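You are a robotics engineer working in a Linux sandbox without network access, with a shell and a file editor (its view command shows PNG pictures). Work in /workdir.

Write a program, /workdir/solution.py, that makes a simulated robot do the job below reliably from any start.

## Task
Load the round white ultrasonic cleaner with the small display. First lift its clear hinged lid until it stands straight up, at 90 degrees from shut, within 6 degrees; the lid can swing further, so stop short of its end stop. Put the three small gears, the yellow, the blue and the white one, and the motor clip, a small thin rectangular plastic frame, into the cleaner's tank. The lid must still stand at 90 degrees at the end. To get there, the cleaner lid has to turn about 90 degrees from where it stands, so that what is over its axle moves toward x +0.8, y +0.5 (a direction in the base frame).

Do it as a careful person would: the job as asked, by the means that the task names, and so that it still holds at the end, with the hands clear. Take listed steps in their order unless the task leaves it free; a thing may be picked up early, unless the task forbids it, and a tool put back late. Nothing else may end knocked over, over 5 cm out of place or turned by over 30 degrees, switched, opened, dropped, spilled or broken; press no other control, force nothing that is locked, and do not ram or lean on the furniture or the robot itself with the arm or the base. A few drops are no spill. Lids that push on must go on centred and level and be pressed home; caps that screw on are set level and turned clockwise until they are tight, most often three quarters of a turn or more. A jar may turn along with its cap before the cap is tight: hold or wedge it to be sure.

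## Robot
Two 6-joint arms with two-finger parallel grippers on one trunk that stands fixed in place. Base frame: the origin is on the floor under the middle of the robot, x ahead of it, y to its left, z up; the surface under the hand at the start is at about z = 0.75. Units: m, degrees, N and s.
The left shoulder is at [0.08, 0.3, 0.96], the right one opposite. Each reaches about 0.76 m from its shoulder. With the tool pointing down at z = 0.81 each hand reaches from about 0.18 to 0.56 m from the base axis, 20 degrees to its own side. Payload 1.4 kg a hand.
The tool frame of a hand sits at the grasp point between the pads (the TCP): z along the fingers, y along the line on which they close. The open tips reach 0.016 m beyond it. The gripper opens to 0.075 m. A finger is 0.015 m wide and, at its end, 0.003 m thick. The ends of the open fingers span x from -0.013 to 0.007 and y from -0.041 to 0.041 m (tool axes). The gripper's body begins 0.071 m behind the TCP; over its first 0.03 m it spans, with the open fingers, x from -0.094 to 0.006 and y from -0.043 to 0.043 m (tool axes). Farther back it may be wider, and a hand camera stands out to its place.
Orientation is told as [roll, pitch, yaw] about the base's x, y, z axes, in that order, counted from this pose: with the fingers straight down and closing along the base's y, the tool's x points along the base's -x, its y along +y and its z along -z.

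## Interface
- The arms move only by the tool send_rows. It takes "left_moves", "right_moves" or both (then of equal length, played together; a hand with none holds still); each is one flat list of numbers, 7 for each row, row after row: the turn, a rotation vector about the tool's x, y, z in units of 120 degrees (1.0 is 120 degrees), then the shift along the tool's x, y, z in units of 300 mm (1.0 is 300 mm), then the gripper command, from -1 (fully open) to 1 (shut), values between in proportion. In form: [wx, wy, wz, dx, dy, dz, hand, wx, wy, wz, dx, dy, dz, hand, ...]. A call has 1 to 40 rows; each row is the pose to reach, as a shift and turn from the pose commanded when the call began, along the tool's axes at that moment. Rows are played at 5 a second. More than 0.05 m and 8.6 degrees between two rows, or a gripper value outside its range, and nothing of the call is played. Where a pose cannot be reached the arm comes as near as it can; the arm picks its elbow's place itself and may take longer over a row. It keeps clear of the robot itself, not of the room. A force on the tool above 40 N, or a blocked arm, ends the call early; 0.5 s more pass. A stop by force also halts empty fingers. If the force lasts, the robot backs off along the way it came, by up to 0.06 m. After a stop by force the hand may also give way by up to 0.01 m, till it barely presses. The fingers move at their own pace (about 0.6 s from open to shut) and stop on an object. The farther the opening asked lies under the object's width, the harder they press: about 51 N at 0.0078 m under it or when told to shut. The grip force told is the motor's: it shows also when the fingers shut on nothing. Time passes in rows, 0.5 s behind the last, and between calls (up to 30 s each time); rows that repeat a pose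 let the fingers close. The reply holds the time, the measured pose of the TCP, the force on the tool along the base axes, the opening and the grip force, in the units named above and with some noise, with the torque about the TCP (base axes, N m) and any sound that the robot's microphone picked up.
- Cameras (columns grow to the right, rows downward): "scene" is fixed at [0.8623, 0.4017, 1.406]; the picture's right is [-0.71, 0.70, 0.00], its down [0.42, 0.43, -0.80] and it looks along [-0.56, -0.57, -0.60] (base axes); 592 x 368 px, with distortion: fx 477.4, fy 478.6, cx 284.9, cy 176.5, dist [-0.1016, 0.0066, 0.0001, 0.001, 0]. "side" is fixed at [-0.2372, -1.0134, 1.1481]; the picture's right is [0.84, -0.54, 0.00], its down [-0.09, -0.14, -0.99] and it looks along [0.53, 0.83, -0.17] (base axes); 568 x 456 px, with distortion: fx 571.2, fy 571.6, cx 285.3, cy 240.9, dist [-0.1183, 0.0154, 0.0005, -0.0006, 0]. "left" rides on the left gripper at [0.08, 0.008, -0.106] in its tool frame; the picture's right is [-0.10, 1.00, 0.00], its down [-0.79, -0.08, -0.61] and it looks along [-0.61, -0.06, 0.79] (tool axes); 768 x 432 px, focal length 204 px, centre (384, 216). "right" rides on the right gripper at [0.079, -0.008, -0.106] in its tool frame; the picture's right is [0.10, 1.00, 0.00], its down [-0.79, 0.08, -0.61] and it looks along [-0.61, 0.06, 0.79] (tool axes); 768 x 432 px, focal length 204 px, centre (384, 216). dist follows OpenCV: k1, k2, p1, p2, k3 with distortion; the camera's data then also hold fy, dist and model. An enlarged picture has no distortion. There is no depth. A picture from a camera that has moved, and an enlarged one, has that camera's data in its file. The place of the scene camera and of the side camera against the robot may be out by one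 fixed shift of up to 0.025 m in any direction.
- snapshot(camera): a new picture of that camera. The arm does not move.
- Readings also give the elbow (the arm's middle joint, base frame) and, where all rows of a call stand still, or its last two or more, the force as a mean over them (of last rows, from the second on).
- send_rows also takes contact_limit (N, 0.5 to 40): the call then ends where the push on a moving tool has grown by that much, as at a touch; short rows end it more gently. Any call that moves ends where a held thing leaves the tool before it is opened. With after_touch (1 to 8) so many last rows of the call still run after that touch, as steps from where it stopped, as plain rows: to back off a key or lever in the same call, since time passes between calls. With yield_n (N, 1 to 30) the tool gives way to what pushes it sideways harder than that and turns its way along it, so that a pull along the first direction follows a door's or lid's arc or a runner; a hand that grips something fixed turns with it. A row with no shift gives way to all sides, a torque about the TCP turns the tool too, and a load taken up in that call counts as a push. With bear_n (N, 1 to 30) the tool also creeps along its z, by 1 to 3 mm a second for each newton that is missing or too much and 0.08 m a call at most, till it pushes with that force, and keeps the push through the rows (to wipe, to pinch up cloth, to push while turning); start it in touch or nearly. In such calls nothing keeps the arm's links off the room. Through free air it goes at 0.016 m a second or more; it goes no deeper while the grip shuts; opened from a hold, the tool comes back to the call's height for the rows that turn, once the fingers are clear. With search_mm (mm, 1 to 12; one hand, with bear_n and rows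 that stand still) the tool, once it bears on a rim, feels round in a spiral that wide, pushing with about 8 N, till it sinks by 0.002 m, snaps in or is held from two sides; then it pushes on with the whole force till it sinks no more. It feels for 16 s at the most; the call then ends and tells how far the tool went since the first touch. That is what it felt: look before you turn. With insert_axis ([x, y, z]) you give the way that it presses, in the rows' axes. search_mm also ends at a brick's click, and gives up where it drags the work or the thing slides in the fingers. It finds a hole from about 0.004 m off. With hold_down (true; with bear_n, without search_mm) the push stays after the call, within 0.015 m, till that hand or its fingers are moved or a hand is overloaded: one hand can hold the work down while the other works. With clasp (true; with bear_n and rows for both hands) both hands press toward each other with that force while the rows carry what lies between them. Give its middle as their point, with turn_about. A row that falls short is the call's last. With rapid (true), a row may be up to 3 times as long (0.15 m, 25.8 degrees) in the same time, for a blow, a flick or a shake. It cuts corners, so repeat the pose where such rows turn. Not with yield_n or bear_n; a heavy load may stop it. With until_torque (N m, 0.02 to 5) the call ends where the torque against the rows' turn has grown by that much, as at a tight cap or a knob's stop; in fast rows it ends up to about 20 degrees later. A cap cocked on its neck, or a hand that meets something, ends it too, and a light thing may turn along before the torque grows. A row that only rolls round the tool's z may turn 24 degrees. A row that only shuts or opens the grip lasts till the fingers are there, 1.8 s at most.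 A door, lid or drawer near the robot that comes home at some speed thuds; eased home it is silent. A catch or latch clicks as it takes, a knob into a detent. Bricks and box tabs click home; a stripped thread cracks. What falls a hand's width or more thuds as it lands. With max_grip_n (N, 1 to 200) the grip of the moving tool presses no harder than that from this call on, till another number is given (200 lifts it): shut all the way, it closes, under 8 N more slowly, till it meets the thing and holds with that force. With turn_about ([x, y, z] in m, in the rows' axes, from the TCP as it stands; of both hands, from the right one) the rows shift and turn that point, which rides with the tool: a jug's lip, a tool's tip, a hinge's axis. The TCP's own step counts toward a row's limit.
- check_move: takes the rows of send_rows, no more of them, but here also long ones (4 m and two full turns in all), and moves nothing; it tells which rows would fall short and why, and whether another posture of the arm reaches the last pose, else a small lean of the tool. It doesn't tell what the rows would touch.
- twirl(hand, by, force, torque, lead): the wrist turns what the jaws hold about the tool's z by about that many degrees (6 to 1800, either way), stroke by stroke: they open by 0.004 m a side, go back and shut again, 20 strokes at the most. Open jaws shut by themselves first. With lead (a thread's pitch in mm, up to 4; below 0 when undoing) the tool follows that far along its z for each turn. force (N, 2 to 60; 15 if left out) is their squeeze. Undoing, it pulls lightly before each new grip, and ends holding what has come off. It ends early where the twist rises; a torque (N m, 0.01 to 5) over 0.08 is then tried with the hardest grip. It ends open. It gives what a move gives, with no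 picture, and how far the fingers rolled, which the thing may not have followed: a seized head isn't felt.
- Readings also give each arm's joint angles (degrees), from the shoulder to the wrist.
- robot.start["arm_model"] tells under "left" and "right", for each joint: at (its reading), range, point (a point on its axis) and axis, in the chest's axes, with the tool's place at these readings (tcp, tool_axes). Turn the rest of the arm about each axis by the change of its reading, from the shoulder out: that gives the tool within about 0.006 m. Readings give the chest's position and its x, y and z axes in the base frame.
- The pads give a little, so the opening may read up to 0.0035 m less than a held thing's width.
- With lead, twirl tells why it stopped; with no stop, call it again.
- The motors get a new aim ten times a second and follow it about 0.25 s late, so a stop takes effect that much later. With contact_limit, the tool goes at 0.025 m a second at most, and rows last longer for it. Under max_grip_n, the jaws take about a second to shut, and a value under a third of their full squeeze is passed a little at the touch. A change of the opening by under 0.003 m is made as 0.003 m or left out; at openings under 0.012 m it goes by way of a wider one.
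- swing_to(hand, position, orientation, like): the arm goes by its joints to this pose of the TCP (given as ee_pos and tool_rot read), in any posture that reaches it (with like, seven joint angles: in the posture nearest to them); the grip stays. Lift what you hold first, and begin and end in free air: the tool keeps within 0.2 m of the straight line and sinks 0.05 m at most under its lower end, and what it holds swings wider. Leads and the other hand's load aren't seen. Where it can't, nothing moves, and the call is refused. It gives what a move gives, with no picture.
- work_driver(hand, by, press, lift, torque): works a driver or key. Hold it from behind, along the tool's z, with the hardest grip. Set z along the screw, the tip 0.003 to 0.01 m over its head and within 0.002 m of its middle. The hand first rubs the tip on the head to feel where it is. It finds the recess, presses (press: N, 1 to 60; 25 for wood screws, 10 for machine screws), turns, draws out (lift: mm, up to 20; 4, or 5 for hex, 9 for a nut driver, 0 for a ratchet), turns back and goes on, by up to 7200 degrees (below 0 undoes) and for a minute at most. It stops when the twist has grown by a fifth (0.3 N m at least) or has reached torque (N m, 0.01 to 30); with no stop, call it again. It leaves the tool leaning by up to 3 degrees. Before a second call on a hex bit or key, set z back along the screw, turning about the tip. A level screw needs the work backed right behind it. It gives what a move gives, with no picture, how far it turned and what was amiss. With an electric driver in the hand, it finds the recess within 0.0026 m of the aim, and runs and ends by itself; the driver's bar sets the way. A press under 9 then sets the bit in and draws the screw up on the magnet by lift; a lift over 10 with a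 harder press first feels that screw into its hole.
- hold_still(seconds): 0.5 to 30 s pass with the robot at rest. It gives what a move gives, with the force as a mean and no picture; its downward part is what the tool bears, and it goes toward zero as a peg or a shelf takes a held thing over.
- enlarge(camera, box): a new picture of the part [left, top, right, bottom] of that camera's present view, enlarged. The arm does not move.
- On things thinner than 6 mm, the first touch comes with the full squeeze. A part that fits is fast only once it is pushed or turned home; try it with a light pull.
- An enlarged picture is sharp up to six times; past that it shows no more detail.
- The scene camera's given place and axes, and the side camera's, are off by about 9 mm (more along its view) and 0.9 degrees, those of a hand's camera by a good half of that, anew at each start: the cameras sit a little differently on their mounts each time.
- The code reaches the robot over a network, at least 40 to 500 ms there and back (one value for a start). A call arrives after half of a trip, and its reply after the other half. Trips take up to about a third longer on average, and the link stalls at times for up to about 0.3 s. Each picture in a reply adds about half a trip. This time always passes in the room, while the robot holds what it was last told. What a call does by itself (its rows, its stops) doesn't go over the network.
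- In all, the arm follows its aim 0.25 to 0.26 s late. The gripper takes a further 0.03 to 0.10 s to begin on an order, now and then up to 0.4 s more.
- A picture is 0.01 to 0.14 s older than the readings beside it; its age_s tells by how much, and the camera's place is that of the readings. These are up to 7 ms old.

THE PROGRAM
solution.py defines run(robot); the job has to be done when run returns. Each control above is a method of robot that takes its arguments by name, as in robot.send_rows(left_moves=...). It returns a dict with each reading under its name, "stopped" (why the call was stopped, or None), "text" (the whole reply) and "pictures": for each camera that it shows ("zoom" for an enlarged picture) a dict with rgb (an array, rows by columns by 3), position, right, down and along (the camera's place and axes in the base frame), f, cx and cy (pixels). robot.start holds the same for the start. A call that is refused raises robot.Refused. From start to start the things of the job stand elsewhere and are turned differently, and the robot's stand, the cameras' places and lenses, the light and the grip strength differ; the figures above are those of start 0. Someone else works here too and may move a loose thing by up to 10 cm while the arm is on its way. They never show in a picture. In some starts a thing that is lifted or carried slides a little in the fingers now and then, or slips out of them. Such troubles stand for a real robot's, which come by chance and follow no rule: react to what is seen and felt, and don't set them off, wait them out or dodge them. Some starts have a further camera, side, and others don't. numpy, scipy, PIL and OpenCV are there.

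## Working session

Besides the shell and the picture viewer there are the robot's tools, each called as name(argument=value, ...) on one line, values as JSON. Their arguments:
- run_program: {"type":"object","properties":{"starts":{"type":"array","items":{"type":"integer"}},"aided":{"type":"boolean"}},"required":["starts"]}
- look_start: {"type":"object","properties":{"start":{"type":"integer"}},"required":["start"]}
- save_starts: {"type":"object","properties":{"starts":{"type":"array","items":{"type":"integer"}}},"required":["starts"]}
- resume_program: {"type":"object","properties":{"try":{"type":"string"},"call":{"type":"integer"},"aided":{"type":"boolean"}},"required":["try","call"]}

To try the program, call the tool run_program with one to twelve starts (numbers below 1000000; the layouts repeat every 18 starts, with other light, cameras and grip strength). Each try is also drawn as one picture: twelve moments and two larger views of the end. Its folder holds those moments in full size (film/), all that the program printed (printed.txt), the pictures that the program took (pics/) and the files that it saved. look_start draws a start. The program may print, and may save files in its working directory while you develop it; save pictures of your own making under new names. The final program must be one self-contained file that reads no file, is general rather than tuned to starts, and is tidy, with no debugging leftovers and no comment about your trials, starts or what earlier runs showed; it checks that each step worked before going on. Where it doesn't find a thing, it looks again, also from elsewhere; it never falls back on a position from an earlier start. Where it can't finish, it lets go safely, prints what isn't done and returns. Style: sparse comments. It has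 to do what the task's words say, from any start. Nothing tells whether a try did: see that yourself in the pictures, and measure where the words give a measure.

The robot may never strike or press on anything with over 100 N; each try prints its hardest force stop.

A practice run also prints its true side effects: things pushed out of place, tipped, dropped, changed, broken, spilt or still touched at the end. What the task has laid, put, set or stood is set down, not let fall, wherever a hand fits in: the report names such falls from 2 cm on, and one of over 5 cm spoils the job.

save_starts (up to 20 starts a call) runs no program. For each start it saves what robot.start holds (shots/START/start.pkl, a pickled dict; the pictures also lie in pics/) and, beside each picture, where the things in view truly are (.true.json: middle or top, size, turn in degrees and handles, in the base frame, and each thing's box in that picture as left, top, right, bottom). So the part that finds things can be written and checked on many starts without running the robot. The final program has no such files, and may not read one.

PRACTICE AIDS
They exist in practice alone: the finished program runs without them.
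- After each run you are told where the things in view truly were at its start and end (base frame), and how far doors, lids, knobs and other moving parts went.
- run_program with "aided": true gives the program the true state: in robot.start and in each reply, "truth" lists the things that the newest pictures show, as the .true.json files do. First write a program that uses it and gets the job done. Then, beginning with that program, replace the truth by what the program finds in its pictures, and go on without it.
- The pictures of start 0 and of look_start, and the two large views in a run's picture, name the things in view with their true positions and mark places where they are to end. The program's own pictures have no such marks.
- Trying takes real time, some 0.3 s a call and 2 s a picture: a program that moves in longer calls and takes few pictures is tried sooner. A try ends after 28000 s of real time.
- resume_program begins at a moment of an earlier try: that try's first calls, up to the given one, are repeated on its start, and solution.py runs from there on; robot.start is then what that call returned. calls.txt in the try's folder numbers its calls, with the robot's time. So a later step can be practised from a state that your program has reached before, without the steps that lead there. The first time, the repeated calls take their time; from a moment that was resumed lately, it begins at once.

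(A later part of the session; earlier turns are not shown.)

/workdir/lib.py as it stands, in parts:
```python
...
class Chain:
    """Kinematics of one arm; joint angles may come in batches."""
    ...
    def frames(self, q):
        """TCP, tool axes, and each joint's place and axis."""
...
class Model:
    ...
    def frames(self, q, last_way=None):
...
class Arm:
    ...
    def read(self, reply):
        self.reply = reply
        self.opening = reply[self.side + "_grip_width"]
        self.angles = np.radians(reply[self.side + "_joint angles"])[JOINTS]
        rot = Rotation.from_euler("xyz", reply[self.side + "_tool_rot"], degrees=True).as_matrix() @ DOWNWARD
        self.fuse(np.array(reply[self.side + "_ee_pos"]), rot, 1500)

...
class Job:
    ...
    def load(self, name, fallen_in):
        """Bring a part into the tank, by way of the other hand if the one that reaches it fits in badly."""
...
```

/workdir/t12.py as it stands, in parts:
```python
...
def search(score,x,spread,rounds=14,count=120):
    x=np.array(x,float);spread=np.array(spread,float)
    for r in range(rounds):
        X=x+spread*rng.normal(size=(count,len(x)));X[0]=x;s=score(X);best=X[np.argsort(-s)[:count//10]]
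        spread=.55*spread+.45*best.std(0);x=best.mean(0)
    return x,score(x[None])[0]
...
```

run_program(starts=[86,76,83,78,82,87], aided=true)

```text
start 86: the program ran to its end; ended at 890 s after 261 calls; force stops 1, the hardest at 40 N; side effects: spur gear was dropped, not set down; motor clip was dropped, not set down; spur gear was let fall 5 cm into its place; motor clip was let fall 7 cm into its place; picture: runs/019_start86/film.png
truly, at the start (base frame, m): cleaner lid middle [0.512, -0.133, 0.842], turned to -0.0 degrees (shut 0.0, open 105.0); spur gear middle [0.462, -0.04, 0.753], turned 124.0 degrees; ultrasonic cleaner middle [0.53, -0.133, 0.794], turned 87.0 degrees; spur gear middle [0.594, 0.1, 0.753], turned -141.0 degrees; spur gear middle [0.523, 0.002, 0.753], turned -49.0 degrees; motor clip middle [0.662, -0.028, 0.753], turned 10.0 degrees; size one-point-seven hex bit middle [0.42, 0.345, 0.767], turned -157.0 degrees; size two hex bit middle [0.43, 0.349, 0.767], turned -157.0 degrees; size two-point-four hex bit middle [0.439, 0.353, 0.767], turned -157.0 degrees; size six star bit middle [0.408, 0.373, 0.767], turned -157.0 degrees; size two-point-eight hex bit middle [0.449, 0.357, 0.767], turned -157.0 degrees; size eight star bit middle [0.418, 0.377, 0.767], turned -157.0 degrees; size ten star bit middle [0.427, 0.381, 0.767], turned -157.0 degrees; size fifteen star bit middle [0.437, 0.385, 0.767], turned -157.0 degrees; size two flat bit middle [0.396, 0.401, 0.767], turned -157.0 degrees; size two-point-four flat bit middle [0.406, 0.405, 0.767], turned -157.0 degrees
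truly, at the end (base frame, m): cleaner lid middle [0.443, -0.129, 0.91], turned to 88.6 degrees (shut 0.0, open 105.0); spur gear middle [0.52, -0.118, 0.787], turned 120.0 degrees; ultrasonic cleaner middle [0.529, -0.133, 0.794], turned 87.0 degrees; spur gear middle [0.505, -0.105, 0.787], turned -133.0 degrees; spur gear middle [0.478, -0.15, 0.787], turned -153.0 degrees; motor clip middle [0.527, -0.142, 0.787], turned 3.0 degrees; size one-point-seven hex bit middle [0.42, 0.345, 0.767], turned -157.0 degrees; size two hex bit middle [0.43, 0.349, 0.767], turned -157.0 degrees; size two-point-four hex bit middle [0.439, 0.353, 0.767], turned -157.0 degrees; size six star bit middle [0.408, 0.373, 0.767], turned -157.0 degrees; size eight star bit middle [0.418, 0.377, 0.767], turned -157.0 degrees; size two-point-eight hex bit middle [0.449, 0.357, 0.767], turned -157.0 degrees; size ten star bit middle [0.427, 0.381, 0.767], turned -157.0 degrees; size fifteen star bit middle [0.437, 0.385, 0.767], turned -157.0 degrees; size two flat bit middle [0.396, 0.401, 0.767], turned -157.0 degrees; size two-point-four flat bit middle [0.406, 0.405, 0.767], turned -157.0 degrees
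truly, parts that move: cleaner lid turns from 0 (shut) to 105 (open) degrees: -0 at the start, -0 to 88.7 on the way, 88.6 at the end; cleaner start button slides from 0 (shut) to 2 (open) mm: -0 at the start, -0 to -0 on the way, -0 at the end; running chassis front right wheel turns from 0 (shut) to 360 (open) degrees: 0 at the start, 0 to 0 on the way, 0 at the end; running chassis front left wheel turns from 0 (shut) to 360 (open) degrees: 0 at the start, 0 to 0 on the way, 0 at the end; running chassis left steering knuckle turns from -20 (shut) to 20 (open) degrees: -0 at the start, -0 to -0 on the way, -0 at the end; scale tare button slides from 0 (shut) to 2 (open) mm: -0 at the start, -0 to -0 on the way, -0 at the end; bit case lid turns from 0 (shut) to 178 (open) degrees: 178 at the start, 178 to 178 on the way, 178 at the end; running chassis rear right wheel turns from 0 (shut) to 360 (open) degrees: 0 at the start, 0 to 0 on the way, 0 at the end
clock 890 cpu 373 pics 93 mb 627 ['KIN right 89.8', 'LID 88.0 true 88.6', 'fingers missed blue gear pick<load<fetch', 'practice drop _set_down<load<fetch', ' row 19 (left hand): force on tool passe', 'practice drop _set_down<load<fetch', 'it has slipped into tank, and fingers ge', 'LID 88.5 true 88.6', 'LID 88.5 true 88.6']

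start 76: the program ran to its end; ended at 1109 s after 337 calls; force stops 0; side effects: spur gear was dropped, not set down; spur gear was dropped, not set down; spur gear was dropped, not set down; motor clip was dropped, not set down; spur gear was let fall 5 cm into its place; spur gear was let fall 6 cm into its place; picture: runs/019_start76/film.png
truly, at the start (base frame, m): cleaner lid middle [0.492, 0.071, 0.842], turned to -0.0 degrees (shut 0.0, open 105.0); spur gear middle [0.485, -0.127, 0.753], turned 156.0 degrees; ultrasonic cleaner middle [0.481, 0.057, 0.794], turned -36.0 degrees; spur gear middle [0.529, -0.199, 0.753], turned -131.0 degrees; spur gear middle [0.642, -0.182, 0.753], turned -117.0 degrees; motor clip middle [0.378, -0.057, 0.753], turned 107.0 degrees; sponge middle [0.407, -0.244, 0.762]; running chassis front left wheel middle [0.515, -0.256, 0.79], turned to 0.0 degrees (shut 0.0, open 360.0); running chassis middle [0.562, -0.286, 0.791], turned 25.0 degrees; running chassis rear left wheel middle [0.555, -0.342, 0.79], turned to 0.0 degrees (shut 0.0, open 360.0); running chassis drive gear middle [0.573, -0.306, 0.791], turned to 0.0 degrees (shut 0.0, open 360.0); pit stand middle [0.562, -0.286, 0.765], turned 25.0 degrees; running chassis front right wheel middle [0.569, -0.231, 0.79], turned to 0.0 degrees (shut 0.0, open 360.0); running chassis rear right wheel middle [0.609, -0.316, 0.79], turned to 0.0 degrees (shut 0.0, open 360.0); ultrasonic cleaner cord middle [0.564, 0.158, 0.775]; ultrasonic cleaner plug middle [0.619, 0.194, 0.793], turned -45.0 degrees
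truly, at the end (base frame, m): cleaner lid middle [0.534, 0.129, 0.91], turned to 89.3 degrees (shut 0.0, open 105.0); spur gear middle [0.49, 0.075, 0.787], turned 53.0 degrees; ultrasonic cleaner middle [0.482, 0.059, 0.794], turned -36.0 degrees; spur gear middle [0.503, 0.058, 0.787], turned 32.0 degrees; spur gear middle [0.478, 0.102, 0.787], turned -7.0 degrees; motor clip middle [0.5, 0.073, 0.791], turned 98.0 degrees; sponge middle [0.407, -0.244, 0.762]; running chassis front left wheel middle [0.515, -0.256, 0.79], turned to 0.0 degrees (shut 0.0, open 360.0); running chassis middle [0.562, -0.286, 0.791], turned 25.0 degrees; running chassis rear left wheel middle [0.555, -0.342, 0.79], turned to 0.0 degrees (shut 0.0, open 360.0); running chassis drive gear middle [0.573, -0.306, 0.791], turned to 0.0 degrees (shut 0.0, open 360.0); pit stand middle [0.562, -0.286, 0.765], turned 25.0 degrees; running chassis front right wheel middle [0.569, -0.231, 0.79], turned to 0.0 degrees (shut 0.0, open 360.0); running chassis rear right wheel middle [0.609, -0.316, 0.79], turned to 0.0 degrees (shut 0.0, open 360.0); ultrasonic cleaner cord middle [0.565, 0.158, 0.775]; ultrasonic cleaner plug middle [0.619, 0.194, 0.793], turned -45.0 degrees
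truly, parts that move: cleaner lid turns from 0 (shut) to 105 (open) degrees: -0 at the start, -0 to 90.2 on the way, 89.3 at the end; running chassis front left wheel turns from 0 (shut) to 360 (open) degrees: 0 at the start, 0 to 0 on the way, 0 at the end; running chassis rear left wheel turns from 0 (shut) to 360 (open) degrees: 0 at the start, 0 to 0 on the way, 0 at the end; running chassis drive gear turns from 0 (shut) to 360 (open) degrees: 0 at the start, 0 to 0 on the way, 0 at the end; running chassis front right wheel turns from 0 (shut) to 360 (open) degrees: 0 at the start, 0 to 0 on the way, 0 at the end; running chassis rear right wheel turns from 0 (shut) to 360 (open) degrees: 0 at the start, 0 to 0 on the way, 0 at the end; car power switch slides from 0 (shut) to 8 (open) mm: 0 at the start, 0 to 0 on the way, 0 at the end; running chassis pinion gear turns from 0 (shut) to 360 (open) degrees: 0 at the start, 0 to 0 on the way, 0 at the end
clock 1109 cpu 412 pics 95 mb 628 ['KIN right 89.3', 'LID 89.0 true 90.2', ' row 12 (right hand): held thing left to', 'practice drop _set_down<load<fetch', ' row 11 (right hand): held thing left to', 'practice drop _set_down<load<fetch', 'it has slipped into tank, and fingers ge', 'LID 88.5 true 89.5', 'it has slipped into tank, and fingers ge', 'LID 88.0 true 89.5', 'it has slipped into tank, and fingers ge', 'LID 88.0 true 89.5']

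start 83: the program ran to its end; ended at 1301 s after 413 calls; force stops 0; side effects: spur gear was dropped, not set down; motor clip was dropped, not set down; spur gear was let fall 4 cm into its place; spur gear was let fall 8 cm into its place; motor clip was let fall 8 cm into its place; picture: runs/019_start83/film.png
truly, at the start (base frame, m): cleaner lid middle [0.478, 0.112, 0.842], turned to -0.0 degrees (shut 0.0, open 105.0); spur gear middle [0.571, -0.075, 0.753], turned 18.0 degrees; ultrasonic cleaner middle [0.469, 0.097, 0.794], turned -34.0 degrees; spur gear middle [0.479, -0.158, 0.753], turned -1.0 degrees; spur gear middle [0.532, -0.21, 0.753], turned -111.0 degrees; motor clip middle [0.324, -0.126, 0.753], turned -26.0 degrees; sponge middle [0.407, -0.244, 0.762]; running chassis front left wheel middle [0.515, -0.256, 0.79], turned to 0.0 degrees (shut 0.0, open 360.0); car power switch middle [0.538, -0.279, 0.8], slid to 0.0 (shut 0.0, open 0.008); running chassis rear left wheel middle [0.555, -0.342, 0.79], turned to 0.0 degrees (shut 0.0, open 360.0); running chassis middle [0.562, -0.286, 0.791], turned 25.0 degrees; running chassis drive gear middle [0.573, -0.306, 0.791], turned to 0.0 degrees (shut 0.0, open 360.0); pit stand middle [0.562, -0.286, 0.765], turned 25.0 degrees; running chassis front right wheel middle [0.569, -0.231, 0.79], turned to 0.0 degrees (shut 0.0, open 360.0); ultrasonic cleaner cord middle [0.557, 0.175, 0.777]; running chassis rear right wheel middle [0.609, -0.316, 0.79], turned to 0.0 degrees (shut 0.0, open 360.0)
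truly, at the end (base frame, m): cleaner lid middle [0.519, 0.173, 0.91], turned to 92.8 degrees (shut 0.0, open 105.0); spur gear middle [0.53, 0.077, 0.841], turned -13.0 degrees; ultrasonic cleaner middle [0.469, 0.097, 0.794], turned -34.0 degrees; spur gear middle [0.493, 0.119, 0.787], turned -73.0 degrees; spur gear middle [0.491, 0.132, 0.787], turned -160.0 degrees; motor clip middle [0.499, 0.118, 0.791], turned -31.0 degrees; cleaner start button middle [0.452, 0.028, 0.786], slid to -0.0 (shut 0.0, open 0.002); scale tare button middle [0.668, -0.069, 0.765], slid to -0.0 (shut 0.0, open 0.002); pocket scale middle [0.67, -0.016, 0.759], turned -45.0 degrees; running chassis front right wheel middle [0.569, -0.231, 0.79], turned to 0.0 degrees (shut 0.0, open 360.0); ultrasonic cleaner cord middle [0.557, 0.175, 0.777]; running chassis front left wheel middle [0.515, -0.256, 0.79], turned to 0.0 degrees (shut 0.0, open 360.0); ultrasonic cleaner plug middle [0.619, 0.194, 0.793], turned -45.0 degrees; car power switch middle [0.538, -0.279, 0.8], slid to 0.0 (shut 0.0, open 0.008); running chassis middle [0.562, -0.286, 0.791], turned 25.0 degrees; sponge middle [0.407, -0.244, 0.762]
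truly, parts that move: cleaner lid turns from 0 (shut) to 105 (open) degrees: -0 at the start, -0 to 92.8 on the way, 92.8 at the end; running chassis front left wheel turns from 0 (shut) to 360 (open) degrees: 0 at the start, 0 to 0 on the way, 0 at the end; car power switch slides from 0 (shut) to 8 (open) mm: 0 at the start, 0 to 0 on the way, 0 at the end; running chassis rear left wheel turns from 0 (shut) to 360 (open) degrees: 0 at the start, 0 to 0 on the way, 0 at the end; running chassis drive gear turns from 0 (shut) to 360 (open) degrees: 0 at the start, 0 to 0 on the way, 0 at the end; running chassis front right wheel turns from 0 (shut) to 360 (open) degrees: 0 at the start, 0 to 0 on the way, 0 at the end; running chassis rear right wheel turns from 0 (shut) to 360 (open) degrees: 0 at the start, 0 to 0 on the way, 0 at the end; running chassis pinion gear turns from 0 (shut) to 360 (open) degrees: 0 at the start, 0 to 0 on the way, 0 at the end
, line 1732, in load
    grasp = self.take_out(self.in_tank[name]) if fallen_in else self.pick(self.scout.find(name))
                                                                          ~~~~~~~~~~~~~~~^^^^^^
  File "solution.py", line 1539, in find
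    arm = self.view(spot, 0.04, 0.18, steep, self.looks_in_vain(name, spot))
  File "solution.py", line 1421, in view
    self.travel(arm, q)
    ~~~~~~~~~~~^^^^^^^^
  File "solution.py", line 1366, in travel
    arm.follow(self.room.route(arm, goal), 0.03 if len(arm.load) else 0.04, opening)
    ~~~~~~~~~~^^^^^^^^^^^^^^^^^^^^^^^^^^^^^^^^^^^^^^^^^^^^^^^^^^^^^^^^^^^^^^^^^^^^^^
  File "solution.py", line 596, in follow
    self.send(np.array(aims + aims[-1:]), opening, **options)
    ~~~~~~~~~^^^^^^^^^^^^^^^^^^^^^^^^^^^^^^^^^^^^^^^^^^^^^^^^
  File "solution.py", line 542, in send
    self.play(batch, **options)
    ~~~~~~~~~^^^^^^^^^^^^^^^^^^
  File "solution.py", line 1875, in play
    try: _play(arm,aims,**k)
         ~~~~~^^^^^^^^^^^^^^
  File "solution.py", line 557, in play
    self.read(self.robot.send_rows(**{self.side + "_moves": rows.ravel().tolist()}, **options))
    ~~~~~~~~~^^^^^^^^^^^^^^^^^^^^^^^^^^^^^^^^^^^^^^^^^^^^^^^^^^^^^^^^^^^^^^^^^^^^^^^^^^^^^^^^^^
  File "solution.py", line 1845, in new
    r=old(*a,**k);after(r,*a,**k);return r
                  ~~~~~^^^^^^^^^^
  File "solution.py", line 1863, in on_read
    if reply['clock']>1300: raise TimeUp()
                            ^^^^^^^^^^^^^^
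<run_path>.TimeUp

clock 1301 cpu 603 pics 160 mb 867 ['KIN right 91.2', 'LID 91.5 true 92.6', ' row 10 (right hand): held thing left to', 'yellow gear is not to be seen find<load<', 'yellow gear is not to be seen find<load<', 'practice drop _set_down<load<fetch', 'practice drop _set_down<load<fetch', 'it has slipped into tank, and fingers ge', 'LID 92.0 true 92.6', 'it has slipped into tank, and fingers ge', 'LID 92.0 true 92.7', 'it has slipped into tank, and fingers ge']

start 78: the program ran to its end; ended at 847 s after 275 calls; force stops 0; side effects: spur gear was dropped, not set down; motor clip was dropped, not set down; spur gear was let fall 7 cm into its place; motor clip was let fall 8 cm into its place; picture: runs/019_start78/film.png
truly, at the start (base frame, m): cleaner lid middle [0.474, 0.031, 0.842], turned to -0.0 degrees (shut 0.0, open 105.0); spur gear middle [0.542, -0.12, 0.753], turned 37.0 degrees; ultrasonic cleaner middle [0.457, 0.033, 0.794], turned -97.0 degrees; spur gear middle [0.563, -0.257, 0.753], turned 64.0 degrees; spur gear middle [0.487, -0.196, 0.753], turned 14.0 degrees; motor clip middle [0.361, -0.141, 0.753], turned 12.0 degrees; running chassis front left wheel middle [0.48, -0.292, 0.79], turned to 0.0 degrees (shut 0.0, open 360.0); sponge middle [0.371, -0.279, 0.762]; running chassis middle [0.527, -0.321, 0.791], turned 25.0 degrees; running chassis front right wheel middle [0.534, -0.267, 0.79], turned to 0.0 degrees (shut 0.0, open 360.0); running chassis rear left wheel middle [0.52, -0.377, 0.79], turned to 0.0 degrees (shut 0.0, open 360.0); running chassis drive gear middle [0.537, -0.342, 0.791], turned to 0.0 degrees (shut 0.0, open 360.0); pit stand middle [0.527, -0.322, 0.765], turned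 25.0 degrees; running chassis rear right wheel middle [0.574, -0.352, 0.79], turned to 0.0 degrees (shut 0.0, open 360.0); ultrasonic cleaner plug middle [0.583, 0.159, 0.793], turned -45.0 degrees; green screw tray middle [0.576, -0.477, 0.757], turned -42.0 degrees
truly, at the end (base frame, m): cleaner lid middle [0.546, 0.024, 0.91], turned to 91.2 degrees (shut 0.0, open 105.0); spur gear middle [0.485, 0.02, 0.787], turned 113.0 degrees; ultrasonic cleaner middle [0.457, 0.033, 0.794], turned -96.0 degrees; spur gear middle [0.489, 0.042, 0.787], turned 128.0 degrees; spur gear middle [0.501, 0.026, 0.787], turned 82.0 degrees; motor clip middle [0.466, 0.022, 0.789], turned -13.0 degrees; running chassis front left wheel middle [0.48, -0.292, 0.79], turned to 0.0 degrees (shut 0.0, open 360.0); sponge middle [0.371, -0.279, 0.762]; running chassis middle [0.527, -0.321, 0.791], turned 25.0 degrees; running chassis front right wheel middle [0.534, -0.267, 0.79], turned to 0.0 degrees (shut 0.0, open 360.0); running chassis rear left wheel middle [0.52, -0.377, 0.79], turned to 0.0 degrees (shut 0.0, open 360.0); running chassis drive gear middle [0.537, -0.342, 0.791], turned to 0.0 degrees (shut 0.0, open 360.0); pit stand middle [0.527, -0.322, 0.765], turned 25.0 degrees; running chassis rear right wheel middle [0.574, -0.352, 0.79], turned to 0.0 degrees (shut 0.0, open 360.0); ultrasonic cleaner plug middle [0.583, 0.159, 0.793], turned -45.0 degrees; green screw tray middle [0.576, -0.477, 0.757], turned -42.0 degrees
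truly, parts that move: cleaner lid turns from 0 (shut) to 105 (open) degrees: -0 at the start, -0 to 95.1 on the way, 91.2 at the end; running chassis front left wheel turns from 0 (shut) to 360 (open) degrees: 0 at the start, 0 to 0 on the way, 0 at the end; running chassis front right wheel turns from 0 (shut) to 360 (open) degrees: 0 at the start, 0 to 0 on the way, 0 at the end; running chassis rear left wheel turns from 0 (shut) to 360 (open) degrees: 0 at the start, 0 to 0 on the way, 0 at the end; running chassis drive gear turns from 0 (shut) to 360 (open) degrees: 0 at the start, 0 to 0 on the way, 0 at the end; running chassis rear right wheel turns from 0 (shut) to 360 (open) degrees: 0 at the start, 0 to 0 on the way, 0 at the end; car power switch slides from 0 (shut) to 8 (open) mm: 0 at the start, 0 to 0 on the way, 0 at the end; running chassis pinion gear turns from 0 (shut) to 360 (open) degrees: 0 at the start, 0 to 0 on the way, 0 at the end
clock 846 cpu 336 pics 92 mb 623 ['KIN right 91.9', 'LID 91.0 true 91.6', 'practice drop _set_down<load<fetch', 'it has slipped into tank, and fingers ge', 'LID 90.5 true 91.7', 'motor clip has been moved pick<load<fetc', 'practice drop _set_down<load<fetch', 'arm did not follow send<follow<go', 'LID 94.0 true 95.0', 'KIN right 90.0', 'LID 90.0 true 91.1', ' row 4 (right hand): held thing left too']

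start 82: the program ran to its end; ended at 556 s after 207 calls; force stops 0; side effects: spur gear was dropped, not set down; motor clip was dropped, not set down; spur gear was let fall 7 cm into its place; motor clip was let fall 8 cm into its place; picture: runs/019_start82/film.png
truly, at the start (base frame, m): cleaner lid middle [0.45, 0.035, 0.842], turned to -0.0 degrees (shut 0.0, open 105.0); spur gear middle [0.421, -0.163, 0.753], turned -146.0 degrees; ultrasonic cleaner middle [0.433, 0.033, 0.794], turned -82.0 degrees; spur gear middle [0.394, -0.223, 0.753], turned -170.0 degrees; spur gear middle [0.701, -0.179, 0.753], turned -88.0 degrees; motor clip middle [0.296, -0.136, 0.753], turned -165.0 degrees; running chassis front left wheel middle [0.48, -0.292, 0.79], turned to 0.0 degrees (shut 0.0, open 360.0); sponge middle [0.371, -0.279, 0.762]; running chassis middle [0.527, -0.321, 0.791], turned 25.0 degrees; running chassis front right wheel middle [0.534, -0.267, 0.79], turned to 0.0 degrees (shut 0.0, open 360.0); running chassis rear left wheel middle [0.52, -0.377, 0.79], turned to 0.0 degrees (shut 0.0, open 360.0); running chassis drive gear middle [0.537, -0.342, 0.791], turned to 0.0 degrees (shut 0.0, open 360.0); pit stand middle [0.527, -0.322, 0.765], turned 25.0 degrees; running chassis rear right wheel middle [0.574, -0.352, 0.79], turned to 0.0 degrees (shut 0.0, open 360.0); ultrasonic cleaner plug middle [0.583, 0.159, 0.793], turned -45.0 degrees; ultrasonic cleaner cord middle [0.545, 0.093, 0.776]
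truly, at the end (base frame, m): cleaner lid middle [0.519, 0.045, 0.91], turned to 89.0 degrees (shut 0.0, open 105.0); spur gear middle [0.461, 0.039, 0.787], turned -156.0 degrees; ultrasonic cleaner middle [0.433, 0.033, 0.794], turned -82.0 degrees; spur gear middle [0.46, 0.065, 0.787], turned 7.0 degrees; spur gear middle [0.471, 0.014, 0.787], turned -42.0 degrees; motor clip middle [0.442, 0.022, 0.787], turned 36.0 degrees; sponge middle [0.371, -0.279, 0.762]; running chassis front left wheel middle [0.48, -0.292, 0.79], turned to 0.0 degrees (shut 0.0, open 360.0); running chassis middle [0.527, -0.321, 0.791], turned 25.0 degrees; running chassis front right wheel middle [0.534, -0.267, 0.79], turned to 0.0 degrees (shut 0.0, open 360.0); running chassis pinion gear middle [0.53, -0.355, 0.79], turned to 0.0 degrees (shut 0.0, open 360.0); running chassis rear left wheel middle [0.52, -0.377, 0.79], turned to 0.0 degrees (shut 0.0, open 360.0); running chassis drive gear middle [0.537, -0.342, 0.791], turned to 0.0 degrees (shut 0.0, open 360.0); pit stand middle [0.527, -0.322, 0.765], turned 25.0 degrees; running chassis rear right wheel middle [0.574, -0.352, 0.79], turned to 0.0 degrees (shut 0.0, open 360.0); ultrasonic cleaner plug middle [0.583, 0.159, 0.793], turned -45.0 degrees
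truly, parts that move: cleaner lid turns from 0 (shut) to 105 (open) degrees: -0 at the start, -0 to 91.2 on the way, 89 at the end; running chassis front left wheel turns from 0 (shut) to 360 (open) degrees: 0 at the start, 0 to 0 on the way, 0 at the end; running chassis front right wheel turns from 0 (shut) to 360 (open) degrees: 0 at the start, 0 to 0 on the way, 0 at the end; running chassis rear left wheel turns from 0 (shut) to 360 (open) degrees: 0 at the start, 0 to 0 on the way, 0 at the end; running chassis drive gear turns from 0 (shut) to 360 (open) degrees: 0 at the start, 0 to 0 on the way, 0 at the end; running chassis rear right wheel turns from 0 (shut) to 360 (open) degrees: 0 at the start, 0 to 0 on the way, 0 at the end; car power switch slides from 0 (shut) to 8 (open) mm: 0 at the start, 0 to 0 on the way, 0 at the end; running chassis pinion gear turns from 0 (shut) to 360 (open) degrees: 0 at the start, 0 to 0 on the way, 0 at the end
clock 556 cpu 201 pics 62 mb 510 ['KIN right 90.2', 'LID 90.0 true 90.9', 'yellow gear has been moved pick<load<fet', 'practice drop _set_down<load<fetch', 'arm did not follow send<follow<go', 'LID 90.0 true 91.2', 'practice drop _set_down<load<fetch', 'LID 88.5 true 89.0']

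start 87: the program ran to its end; ended at 842 s after 281 calls; force stops 0; side effects: spur gear was dropped, not set down; motor clip was dropped, not set down; spur gear was let fall 7 cm into its place; motor clip was let fall 8 cm into its place; picture: runs/019_start87/film.png
truly, at the start (base frame, m): cleaner lid middle [0.417, 0.045, 0.842], turned to -0.0 degrees (shut 0.0, open 105.0); spur gear middle [0.404, -0.214, 0.753], turned -168.0 degrees; ultrasonic cleaner middle [0.406, 0.032, 0.794], turned -41.0 degrees; spur gear middle [0.388, -0.275, 0.753], turned 22.0 degrees; spur gear middle [0.535, -0.154, 0.753], turned -167.0 degrees; motor clip middle [0.244, -0.19, 0.753], turned -93.0 degrees; car power switch middle [0.432, -0.314, 0.8], slid to 0.0 (shut 0.0, open 0.008); running chassis front left wheel middle [0.409, -0.292, 0.79], turned to 0.0 degrees (shut 0.0, open 360.0); running chassis middle [0.456, -0.321, 0.791], turned 25.0 degrees; running chassis front right wheel middle [0.463, -0.267, 0.79], turned to 0.0 degrees (shut 0.0, open 360.0); running chassis drive gear middle [0.466, -0.342, 0.791], turned to 0.0 degrees (shut 0.0, open 360.0); running chassis pinion gear middle [0.459, -0.355, 0.79], turned to 0.0 degrees (shut 0.0, open 360.0); running chassis rear left wheel middle [0.449, -0.377, 0.79], turned to 0.0 degrees (shut 0.0, open 360.0); pit stand middle [0.456, -0.322, 0.765], turned 25.0 degrees; running chassis rear right wheel middle [0.503, -0.352, 0.79], turned to 0.0 degrees (shut 0.0, open 360.0); sponge middle [0.301, -0.279, 0.762]
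truly, at the end (base frame, m): cleaner lid middle [0.464, 0.099, 0.91], turned to 91.1 degrees (shut 0.0, open 105.0); spur gear middle [0.434, 0.064, 0.787], turned 143.0 degrees; ultrasonic cleaner middle [0.406, 0.032, 0.794], turned -41.0 degrees; spur gear middle [0.409, 0.032, 0.787], turned -145.0 degrees; spur gear middle [0.449, 0.051, 0.787], turned -59.0 degrees; motor clip middle [0.421, 0.031, 0.791], turned 176.0 degrees; car power switch middle [0.432, -0.314, 0.8], slid to 0.0 (shut 0.0, open 0.008); running chassis front left wheel middle [0.409, -0.292, 0.79], turned to 0.0 degrees (shut 0.0, open 360.0); running chassis middle [0.456, -0.321, 0.791], turned 25.0 degrees; running chassis front right wheel middle [0.463, -0.267, 0.79], turned to 0.0 degrees (shut 0.0, open 360.0); running chassis drive gear middle [0.466, -0.342, 0.791], turned to 0.0 degrees (shut 0.0, open 360.0); running chassis pinion gear middle [0.459, -0.355, 0.79], turned to 0.0 degrees (shut 0.0, open 360.0); running chassis rear left wheel middle [0.449, -0.377, 0.79], turned to 0.0 degrees (shut 0.0, open 360.0); pit stand middle [0.456, -0.322, 0.765], turned 25.0 degrees; running chassis rear right wheel middle [0.503, -0.352, 0.79], turned to 0.0 degrees (shut 0.0, open 360.0); sponge middle [0.301, -0.279, 0.762]
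truly, parts that move: cleaner lid turns from 0 (shut) to 105 (open) degrees: -0 at the start, -0 to 91.1 on the way, 91.1 at the end; car power switch slides from 0 (shut) to 8 (open) mm: 0 at the start, 0 to 0 on the way, 0 at the end; running chassis front left wheel turns from 0 (shut) to 360 (open) degrees: 0 at the start, 0 to 0 on the way, 0 at the end; running chassis front right wheel turns from 0 (shut) to 360 (open) degrees: 0 at the start, 0 to 0 on the way, 0 at the end; running chassis drive gear turns from 0 (shut) to 360 (open) degrees: 0 at the start, 0 to 0 on the way, 0 at the end; running chassis pinion gear turns from 0 (shut) to 360 (open) degrees: 0 at the start, 0 to 0 on the way, 0 at the end; running chassis rear left wheel turns from 0 (shut) to 360 (open) degrees: 0 at the start, 0 to 0 on the way, 0 at the end; running chassis rear right wheel turns from 0 (shut) to 360 (open) degrees: 0 at the start, 0 to 0 on the way, 0 at the end
clock 842 cpu 354 pics 98 mb 657 ['KIN right 90.3', 'LID 90.0 true 91.0', 'practice drop _set_down<load<fetch', 'arm did not follow send<follow<travel', 'practice drop _set_down<load<fetch', 'it has slipped into tank, and fingers ge', 'LID 91.5 true 91.1', 'LID 90.0 true 91.1']
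```

```bash
cd /workdir; for r in runs/01[0-9]_start*; do [ -f $r/trace.txt ] && echo "$r picks $(grep -c 'go withdraw<\(pick\|lift\)' $r/trace.txt) slips $(grep -c 'STOP.*held thing' $r/trace.txt) $(grep 'TROUBLE.*held thing' $r/trace.txt | sed 's/TROUBLE *//; s/(right hand).*//; s/(left hand).*//' | tr '\n' ' ')"; done; grep -n -B8 -A10 "STOP.*held" runs/019_start76/trace.txt | cut -c1-170 | head -90
```

```text
runs/010_start12 picks 4 slips 0 
runs/010_start2 picks 3 slips 0 
runs/010_start5 picks 3 slips 0 
runs/012_start12 picks 0 slips 2 the arm was stopped: stopped in row 3  the arm was stopped: stopped in row 1  
runs/013_start21 picks 2 slips 1 row 15  
runs/013_start23 picks 5 slips 1 row 13  
runs/013_start29 picks 4 slips 0 
runs/013_start32 picks 3 slips 0 
runs/014_start36 picks 11 slips 0 
runs/014_start40 picks 4 slips 0 
runs/014_start42 picks 4 slips 0 
runs/014_start44 picks 4 slips 1 row 3  
runs/014_start46 picks 5 slips 2 row 3  row 9  
runs/014_start49 picks 5 slips 0 
runs/014_start51 picks 5 slips 2 row 7  row 14  
runs/014_start53 picks 7 slips 1 row 6  
runs/015_start0 picks 0 slips 0 
runs/017_start54 picks 4 slips 0 
runs/017_start56 picks 4 slips 0 
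runs/017_start57 picks 5 slips 1 row 6  
runs/017_start61 picks 5 slips 0 
runs/017_start68 picks 4 slips 1 row 3  
runs/017_start71 picks 2 slips 1 row 4  
runs/019_start76 picks 9 slips 2 row 12  row 11  
runs/019_start78 picks 6 slips 1 row 4  
runs/019_start82 picks 6 slips 0 
runs/019_start83 picks 6 slips 1 row 10  
runs/019_start86 picks 7 slips 0 
runs/019_start87 picks 6 slips 0 
28-   go pick<load<fetch miss [ 1.1  1.2 -0.9] F [-1.4, -0.2, 1.6] w33.8 t132
29-  locate#18 yellow gear 1.01 [ 486.1 -124.9] off [0. 0.] links 7 el 54 z750
30-   drift [ 0.4 -0.2 -0. ] links 7
31-   go close_in<pinch<pick miss [ 1.7  1.1 -6.6] F [-1.4, -1.3, 4.8] w33.8 t138
32-   jaws 0.0 -> 16.7 12.8 N
33-   go withdraw<lift<pick miss [0.5 0.3 2.6] F [0.6, 0.2, -1.0] w16.7 t146
34-  plan_placing right cost 2.0 gap 8 open 22 y-23 t21 l21
35-   via 1
36:  STOP stopped in row 12 (right hand): the held thing left the tool; the commanded pose is now th [5.2, 4.0, 1.6]
37-TROUBLE  row 12 (right hand): held thing left tool; commanded pose is now meas play<play<send
38-   jaws 0.0 -> 0.0 7.9 N
39-  locate#20 yellow gear 0.51 [518.5 102.7] off [26.  28.2] links 7 el 73 z781
40-  tank#20 let go [ 11.7  18.8 110.3] new [-38.2   4.3]
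41-  plan_taking_out right cost 1.5 gap 5 open 28 y47 t55 l1
42-  plan_taking_out left cost 1.5 gap 5 open 28 y48 t55 l-1
43-   via 1
44-   shift cleaner_shif [-0.8 -0.1  0.5]
45-   drift [0. 0. 0.] links 0
46-   go lower<take_out<load miss [1.8 1.7 2.1] F [0.7, 0.4, 1.7] w28.1 t184
--
91-   go close_in<pinch<take_out miss [2.6 3.3 7.3] F [5.1, 2.9, -2.8] w25.0 t320
92-   go close_in<pinch<take_out miss [-3.7 -3.9 -9.2] F [-5.2, -5.0, 3.4] w25.0 t321
93-   go close_in<pinch<take_out miss [3.  1.  5.5] F [1.0, 1.9, -2.4] w25.0 t323
94-   go close_in<pinch<take_out miss [-4.3 -3.6 -8.9] F [-4.1, -1.7, 3.7] w25.0 t325
95-   jaws 0.0 -> 14.6 8.7 N
96-   go withdraw<lift<take_out miss [-0.2  0.4  4. ] F [1.0, 0.7, -1.5] w14.6 t332
97-  plan_placing right cost 2.3 gap 5 open 20 y-8 t49 l9
98-   via 1
99:  STOP stopped in row 11 (right hand): the held thing left the tool; the commanded pose is now th [0.0, 0.0, 0.1]
100-TROUBLE  row 11 (right hand): held thing left tool; commanded pose is now meas play<play<send
101-   jaws 0.0 -> 0.0 29.1 N
102-  locate#34 blue gear 0.86 [495.7  66.2] off [ 3.2 -8.3] links 7 el 78 z781
103-  tank#34 let go [ 48.6 -57.1 113.2] new [4.7 7.5]
104-  plan_taking_out right cost 2.0 gap 5 open 23 y54 t28 l-5
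105-  plan_taking_out left cost 0.2 gap 10 open 26 y-44 t24 l-0
106-   via 2
107-   via 1
108-survey left [8, 8, 16, 23, 24, 17, 18, 8, 9, 16, 20, 14, 12, 14, 12, 15, 0, 9, 16, 7, 7, 5, 13, 2, 11, 8, 7, 7, 7, 8, 7, 4] tips 2
109-   via 2
```

```bash
cd /workdir; cat > an17.py <<'E'
import sys,glob,pickle,re,numpy as np
from lib import *
np.set_printoptions(precision=0,suppress=True)
st=pickle.load(open('shots/0/start.pkl','rb'))
ch={s:Chain(st['arm_model'][s],np.array(st['chest position']),np.array(st['chest axes'])) for s in('left','right')}
for d in sorted(glob.glob('runs/01[3-9]_*')+glob.glob('runs/02*')):
    try: L=pickle.load(open(d+'/log.pkl','rb'));T=open(d+'/trace.txt').read().split('\n')
    except Exception as e: continue
    c=L['cleaner'][0]
    for i,l in enumerate(T):
        if 'STOP' in l and 'held thing' in l:
            grip=[x for x in T[:i] if 'jaws 0.0 ->' in x][-1].strip()
            m=[m for m in L.get('moves',[]) if m[9]>=i+1]
            where=''
            if m:
                m=m[0];p=ch[m[0]].frames(m[5])[0];where='%s of %d rows, r %.0f z %.0f'%(m[1],len(m[4]),np.linalg.norm((p-c[:3])[:2])*1000,(p[2]-.75)*1000)
            nxt=[x for x in T[i:i+8] if 'tank#' in x]
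            print(d[5:],re.search(r'row \d+',l).group(0),grip,where,'|',nxt[0][-22:] if nxt else '')
E
python3 an17.py
```

```text
013_start21 row 15 jaws 0.0 -> 14.4 14.8 N  | 
013_start23 row 13 jaws 0.0 -> 14.5 13.9 N  | 
014_start44 row 3 jaws 0.0 -> 15.6 13.0 N send<follow<go of 8 rows, r 340 z 47 | 
014_start46 row 3 jaws 0.0 -> 14.2 15.2 N send<set_jaws<pick of 7 rows, r 323 z 20 | 
014_start46 row 9 jaws 0.0 -> 31.6 13.7 N send<follow<travel of 14 rows, r 66 z 145 |  -63.3 114.9] new None
014_start51 row 7 jaws 0.0 -> 15.5 15.5 N send<follow<go of 7 rows, r 18 z 76 |  46.7] new [23.5 -6.3]
014_start51 row 14 jaws 0.0 -> 31.9 9.7 N send<follow<travel of 25 rows, r 152 z 152 | 
014_start53 row 6 jaws 0.0 -> 15.5 14.1 N send<follow<travel of 14 rows, r 89 z 141 | 111.9] new [35.5 11.3]
017_start57 row 6 jaws 0.0 -> 14.3 13.6 N send<follow<travel of 19 rows, r 160 z 131 | 
017_start68 row 3 jaws 0.0 -> 16.7 8.5 N send<set_jaws<pick of 7 rows, r 258 z 32 | 
017_start71 row 4 jaws 0.0 -> 13.0 10.9 N send<follow<go of 5 rows, r 23 z 55 | 
019_start76 row 12 jaws 0.0 -> 16.7 12.8 N send<follow<travel of 12 rows, r 21 z 141 | 0.3] new [-38.2   4.3]
019_start76 row 11 jaws 0.0 -> 14.6 8.7 N send<follow<travel of 16 rows, r 79 z 145 | 1 113.2] new [4.7 7.5]
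019_start78 row 4 jaws 0.0 -> 5.1 12.5 N send<follow<go of 7 rows, r 10 z 95 | 
019_start83 row 10 jaws 0.0 -> 16.6 14.9 N send<follow<travel of 11 rows, r 19 z 138 |    2.6 110.7] new None
```

```bash
cd /workdir; grep -n "max_grip_n" ex*.py base.py src_013/*.py | cut -c1-160; ls runs; for r in 019_start86 019_start82 019_start87 019_start78; do echo == $r; grep -n -B7 -A3 "STOP.*force\|TROUBLE arm did not\|TROUBLE fingers missed" runs/$r/trace.txt | cut -c1-150; done
```

```text
src_013/i_job.py:230:        arm.set_jaws(0, 7, max_grip_n=5)
src_013/i_job.py:304:        arm.set_jaws(0, 7, max_grip_n=12)
002_start0
003_start0
003_start18
003_start3
004_start0
004_start18
005_start9
006_start0
006_start1
006_start12
006_start14
006_start16
006_start2
006_start5
006_start7
007_start12
008_start1
009_start1
010_start12
010_start2
010_start5
011_start5
012_start12
013_start20
013_start21
013_start23
013_start25
013_start29
013_start32
014_start36
014_start40
014_start42
014_start44
014_start46
014_start49
014_start51
014_start53
015_start0
016_start21
017_start54
017_start56
017_start57
017_start61
017_start68
017_start71
018_start14
019_start76
019_start78
019_start82
019_start83
019_start86
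019_start87
== 019_start86
53-   go close_in<pinch<pick miss [1.5 0.5 6.5] F [7.2, 4.9, -1.8] w31.5 t220
54-   go close_in<pinch<pick miss [-2.1 -0.4 -5.7] F [-4.6, -4.4, 2.5] w31.5 t222
55-   go close_in<pinch<pick miss [2.8 0.3 6.3] F [6.6, 4.9, -2.1] w31.5 t224
56-   go close_in<pinch<pick miss [-2.8 -0.9 -5.7] F [-8.2, -5.2, 0.9] w31.5 t226
57-   jaws 0.0 -> 0.0 17.1 N
58-   jaws 31.8 -> 31.9 0.1 N
59-   go withdraw<pick<load miss [ 1.  -2.   5.1] F [8.8, 6.6, -0.8] w31.9 t237
60:TROUBLE fingers missed blue gear pick<load<fetch
61-   via 1
62-  locate#33 blue gear 0.70 [572.3 102.5] off [-1.8 -2. ] links 7 el 65 z750
63-  plan_grasp right cost 1.3 gap 9 open 32 y38 t40 l-0
--
130-  plan_grasp right cost 9.1 gap -1 open 66 y-11 t50 l0
131-  plan_grasp left cost 3.9 gap 17 open 65 y-47 t45 l0
132-   via 1
133-survey left [7, 7, 10, 18, 18, 19, 18, 17, 7, 27, 15, 26, 19, 15, 20, 13, 16, 16, 16, 12, 13, 21, 19, 8, 17, 9, 10, 12, 8, 9, 10, 13, 9, 9, 7, 7, 
134-   via 1
135-  locate#66 motor clip 1.58 [647.6 -21.1] off [ 0.  -0.5] links 7 el 36 z750
136-   drift [0.3 0.6 0.2] links 7
137:  STOP stopped in row 19 (left hand): the force on the tool passed its limit at 40 N (the reading [-0.8, 1.4, -3.0]
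138-TROUBLE  row 19 (left hand): force on tool passed its limit at 40 N (readings  play<play<send
139-   go withdraw<recover<attempt miss [ 0.8  2.6 -7.2] F [11.0, -6.0, 1.1] w65.0 t567
140-   via 1
== 019_start82
79-   go close_in<pinch<take_out miss [  6.2   2.1 -10.7] F [-3.9, -0.5, 8.5] w25.9 t265
80-   go close_in<pinch<take_out miss [7.9 1.  8.4] F [-3.6, -0.8, -3.1] w25.9 t266
81-  LAG 5 [-0.8  2.3  0.8 -4.3  0.3  0.8] q [ 48.   49.1  86.9  14.5 137.3  66. ] clock: 268.1 | left_ee_pos: [0.3961, 0.3023, 0.8859] | left_tool_ro
82-   go close_in<pinch<take_out miss [  7.7   2.3 -10. ] F [-7.2, -4.2, 7.0] w25.9 t268
83-   go close_in<pinch<take_out miss [9.6 1.3 9.1] F [-3.8, -0.2, -2.5] w25.9 t270
84-  LAG 5 [-0.8  2.3  0.9 -4.9  0.6  0.8] q [ 47.9  49.3  86.4  15.2 136.9  65.9] clock: 271.5 | left_ee_pos: [0.3961, 0.3023, 0.8859] | left_tool_ro
85-   go close_in<pinch<take_out miss [ 9.8  2.  -9.3] F [-6.7, -0.7, 8.9] w25.9 t272
86:TROUBLE arm did not follow send<follow<go
87-   go withdraw<recover<attempt miss [-0.1 -0.1  3.2] F [-0.4, 0.1, -3.4] w25.9 t278
88-   via 1
89-   shift measure_lid< [-0.5  0.2  1.1]
== 019_start87
105-   via 1
106-   via 1
107-   via 2
108-   via 1
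109-   via 2
110-  LAG 26 [-2.1  3.7 -2.6 -3.9  1.9  3. ] q [ 85.5  43.9  60.8  62.3 109.5 -86.4] clock: 540.7 | left_ee_pos: [0.3969, 0.302, 0.8849] | left_tool_r
111-  LAG 8 [-2.1  3.7 -2.6 -3.9  1.9  3. ] q [ 85.5  43.9  60.7  62.3 109.5 -86.4] clock: 542.9 | left_ee_pos: [0.3969, 0.3021, 0.8849] | left_tool_r
112:TROUBLE arm did not follow send<follow<travel
113-   via 1
114-   via 1
115-   via 1
== 019_start78
143-   via 1
144-   via 1
145-   shift cleaner_shif [-0.2 -0.2  0.2]
146-   drift [0.2 0.1 0.2] links 7
147-   go lower<take_out<load miss [-0.8 -0.2 -2.5] F [-0.2, 0.5, 2.0] w17.8 t648
148-  LAG 8 [ 0.4  2.9  1.3  2.7 -0.2 -0.2] q [ 30.8  49.6  71.2  40.9  70.6 -60.5] clock: 650.9 | left_ee_pos: [0.4952, 0.0178, 0.8188] | left_tool_r
149-  LAG 8 [ 0.4  2.8  1.3  2.8 -0.2 -0.2] q [ 30.8  49.6  71.2  40.8  70.6 -60.5] clock: 653.3 | left_ee_pos: [0.4955, 0.0177, 0.8187] | left_tool_r
150:TROUBLE arm did not follow send<follow<go
151-   go withdraw<recover<attempt miss [ 0.8 -0.1  2.1] F [0.9, -0.5, -1.7] w17.8 t656
152-   via 1
153-   shift measure_lid< [-0.3 -0.5  0.5]
```

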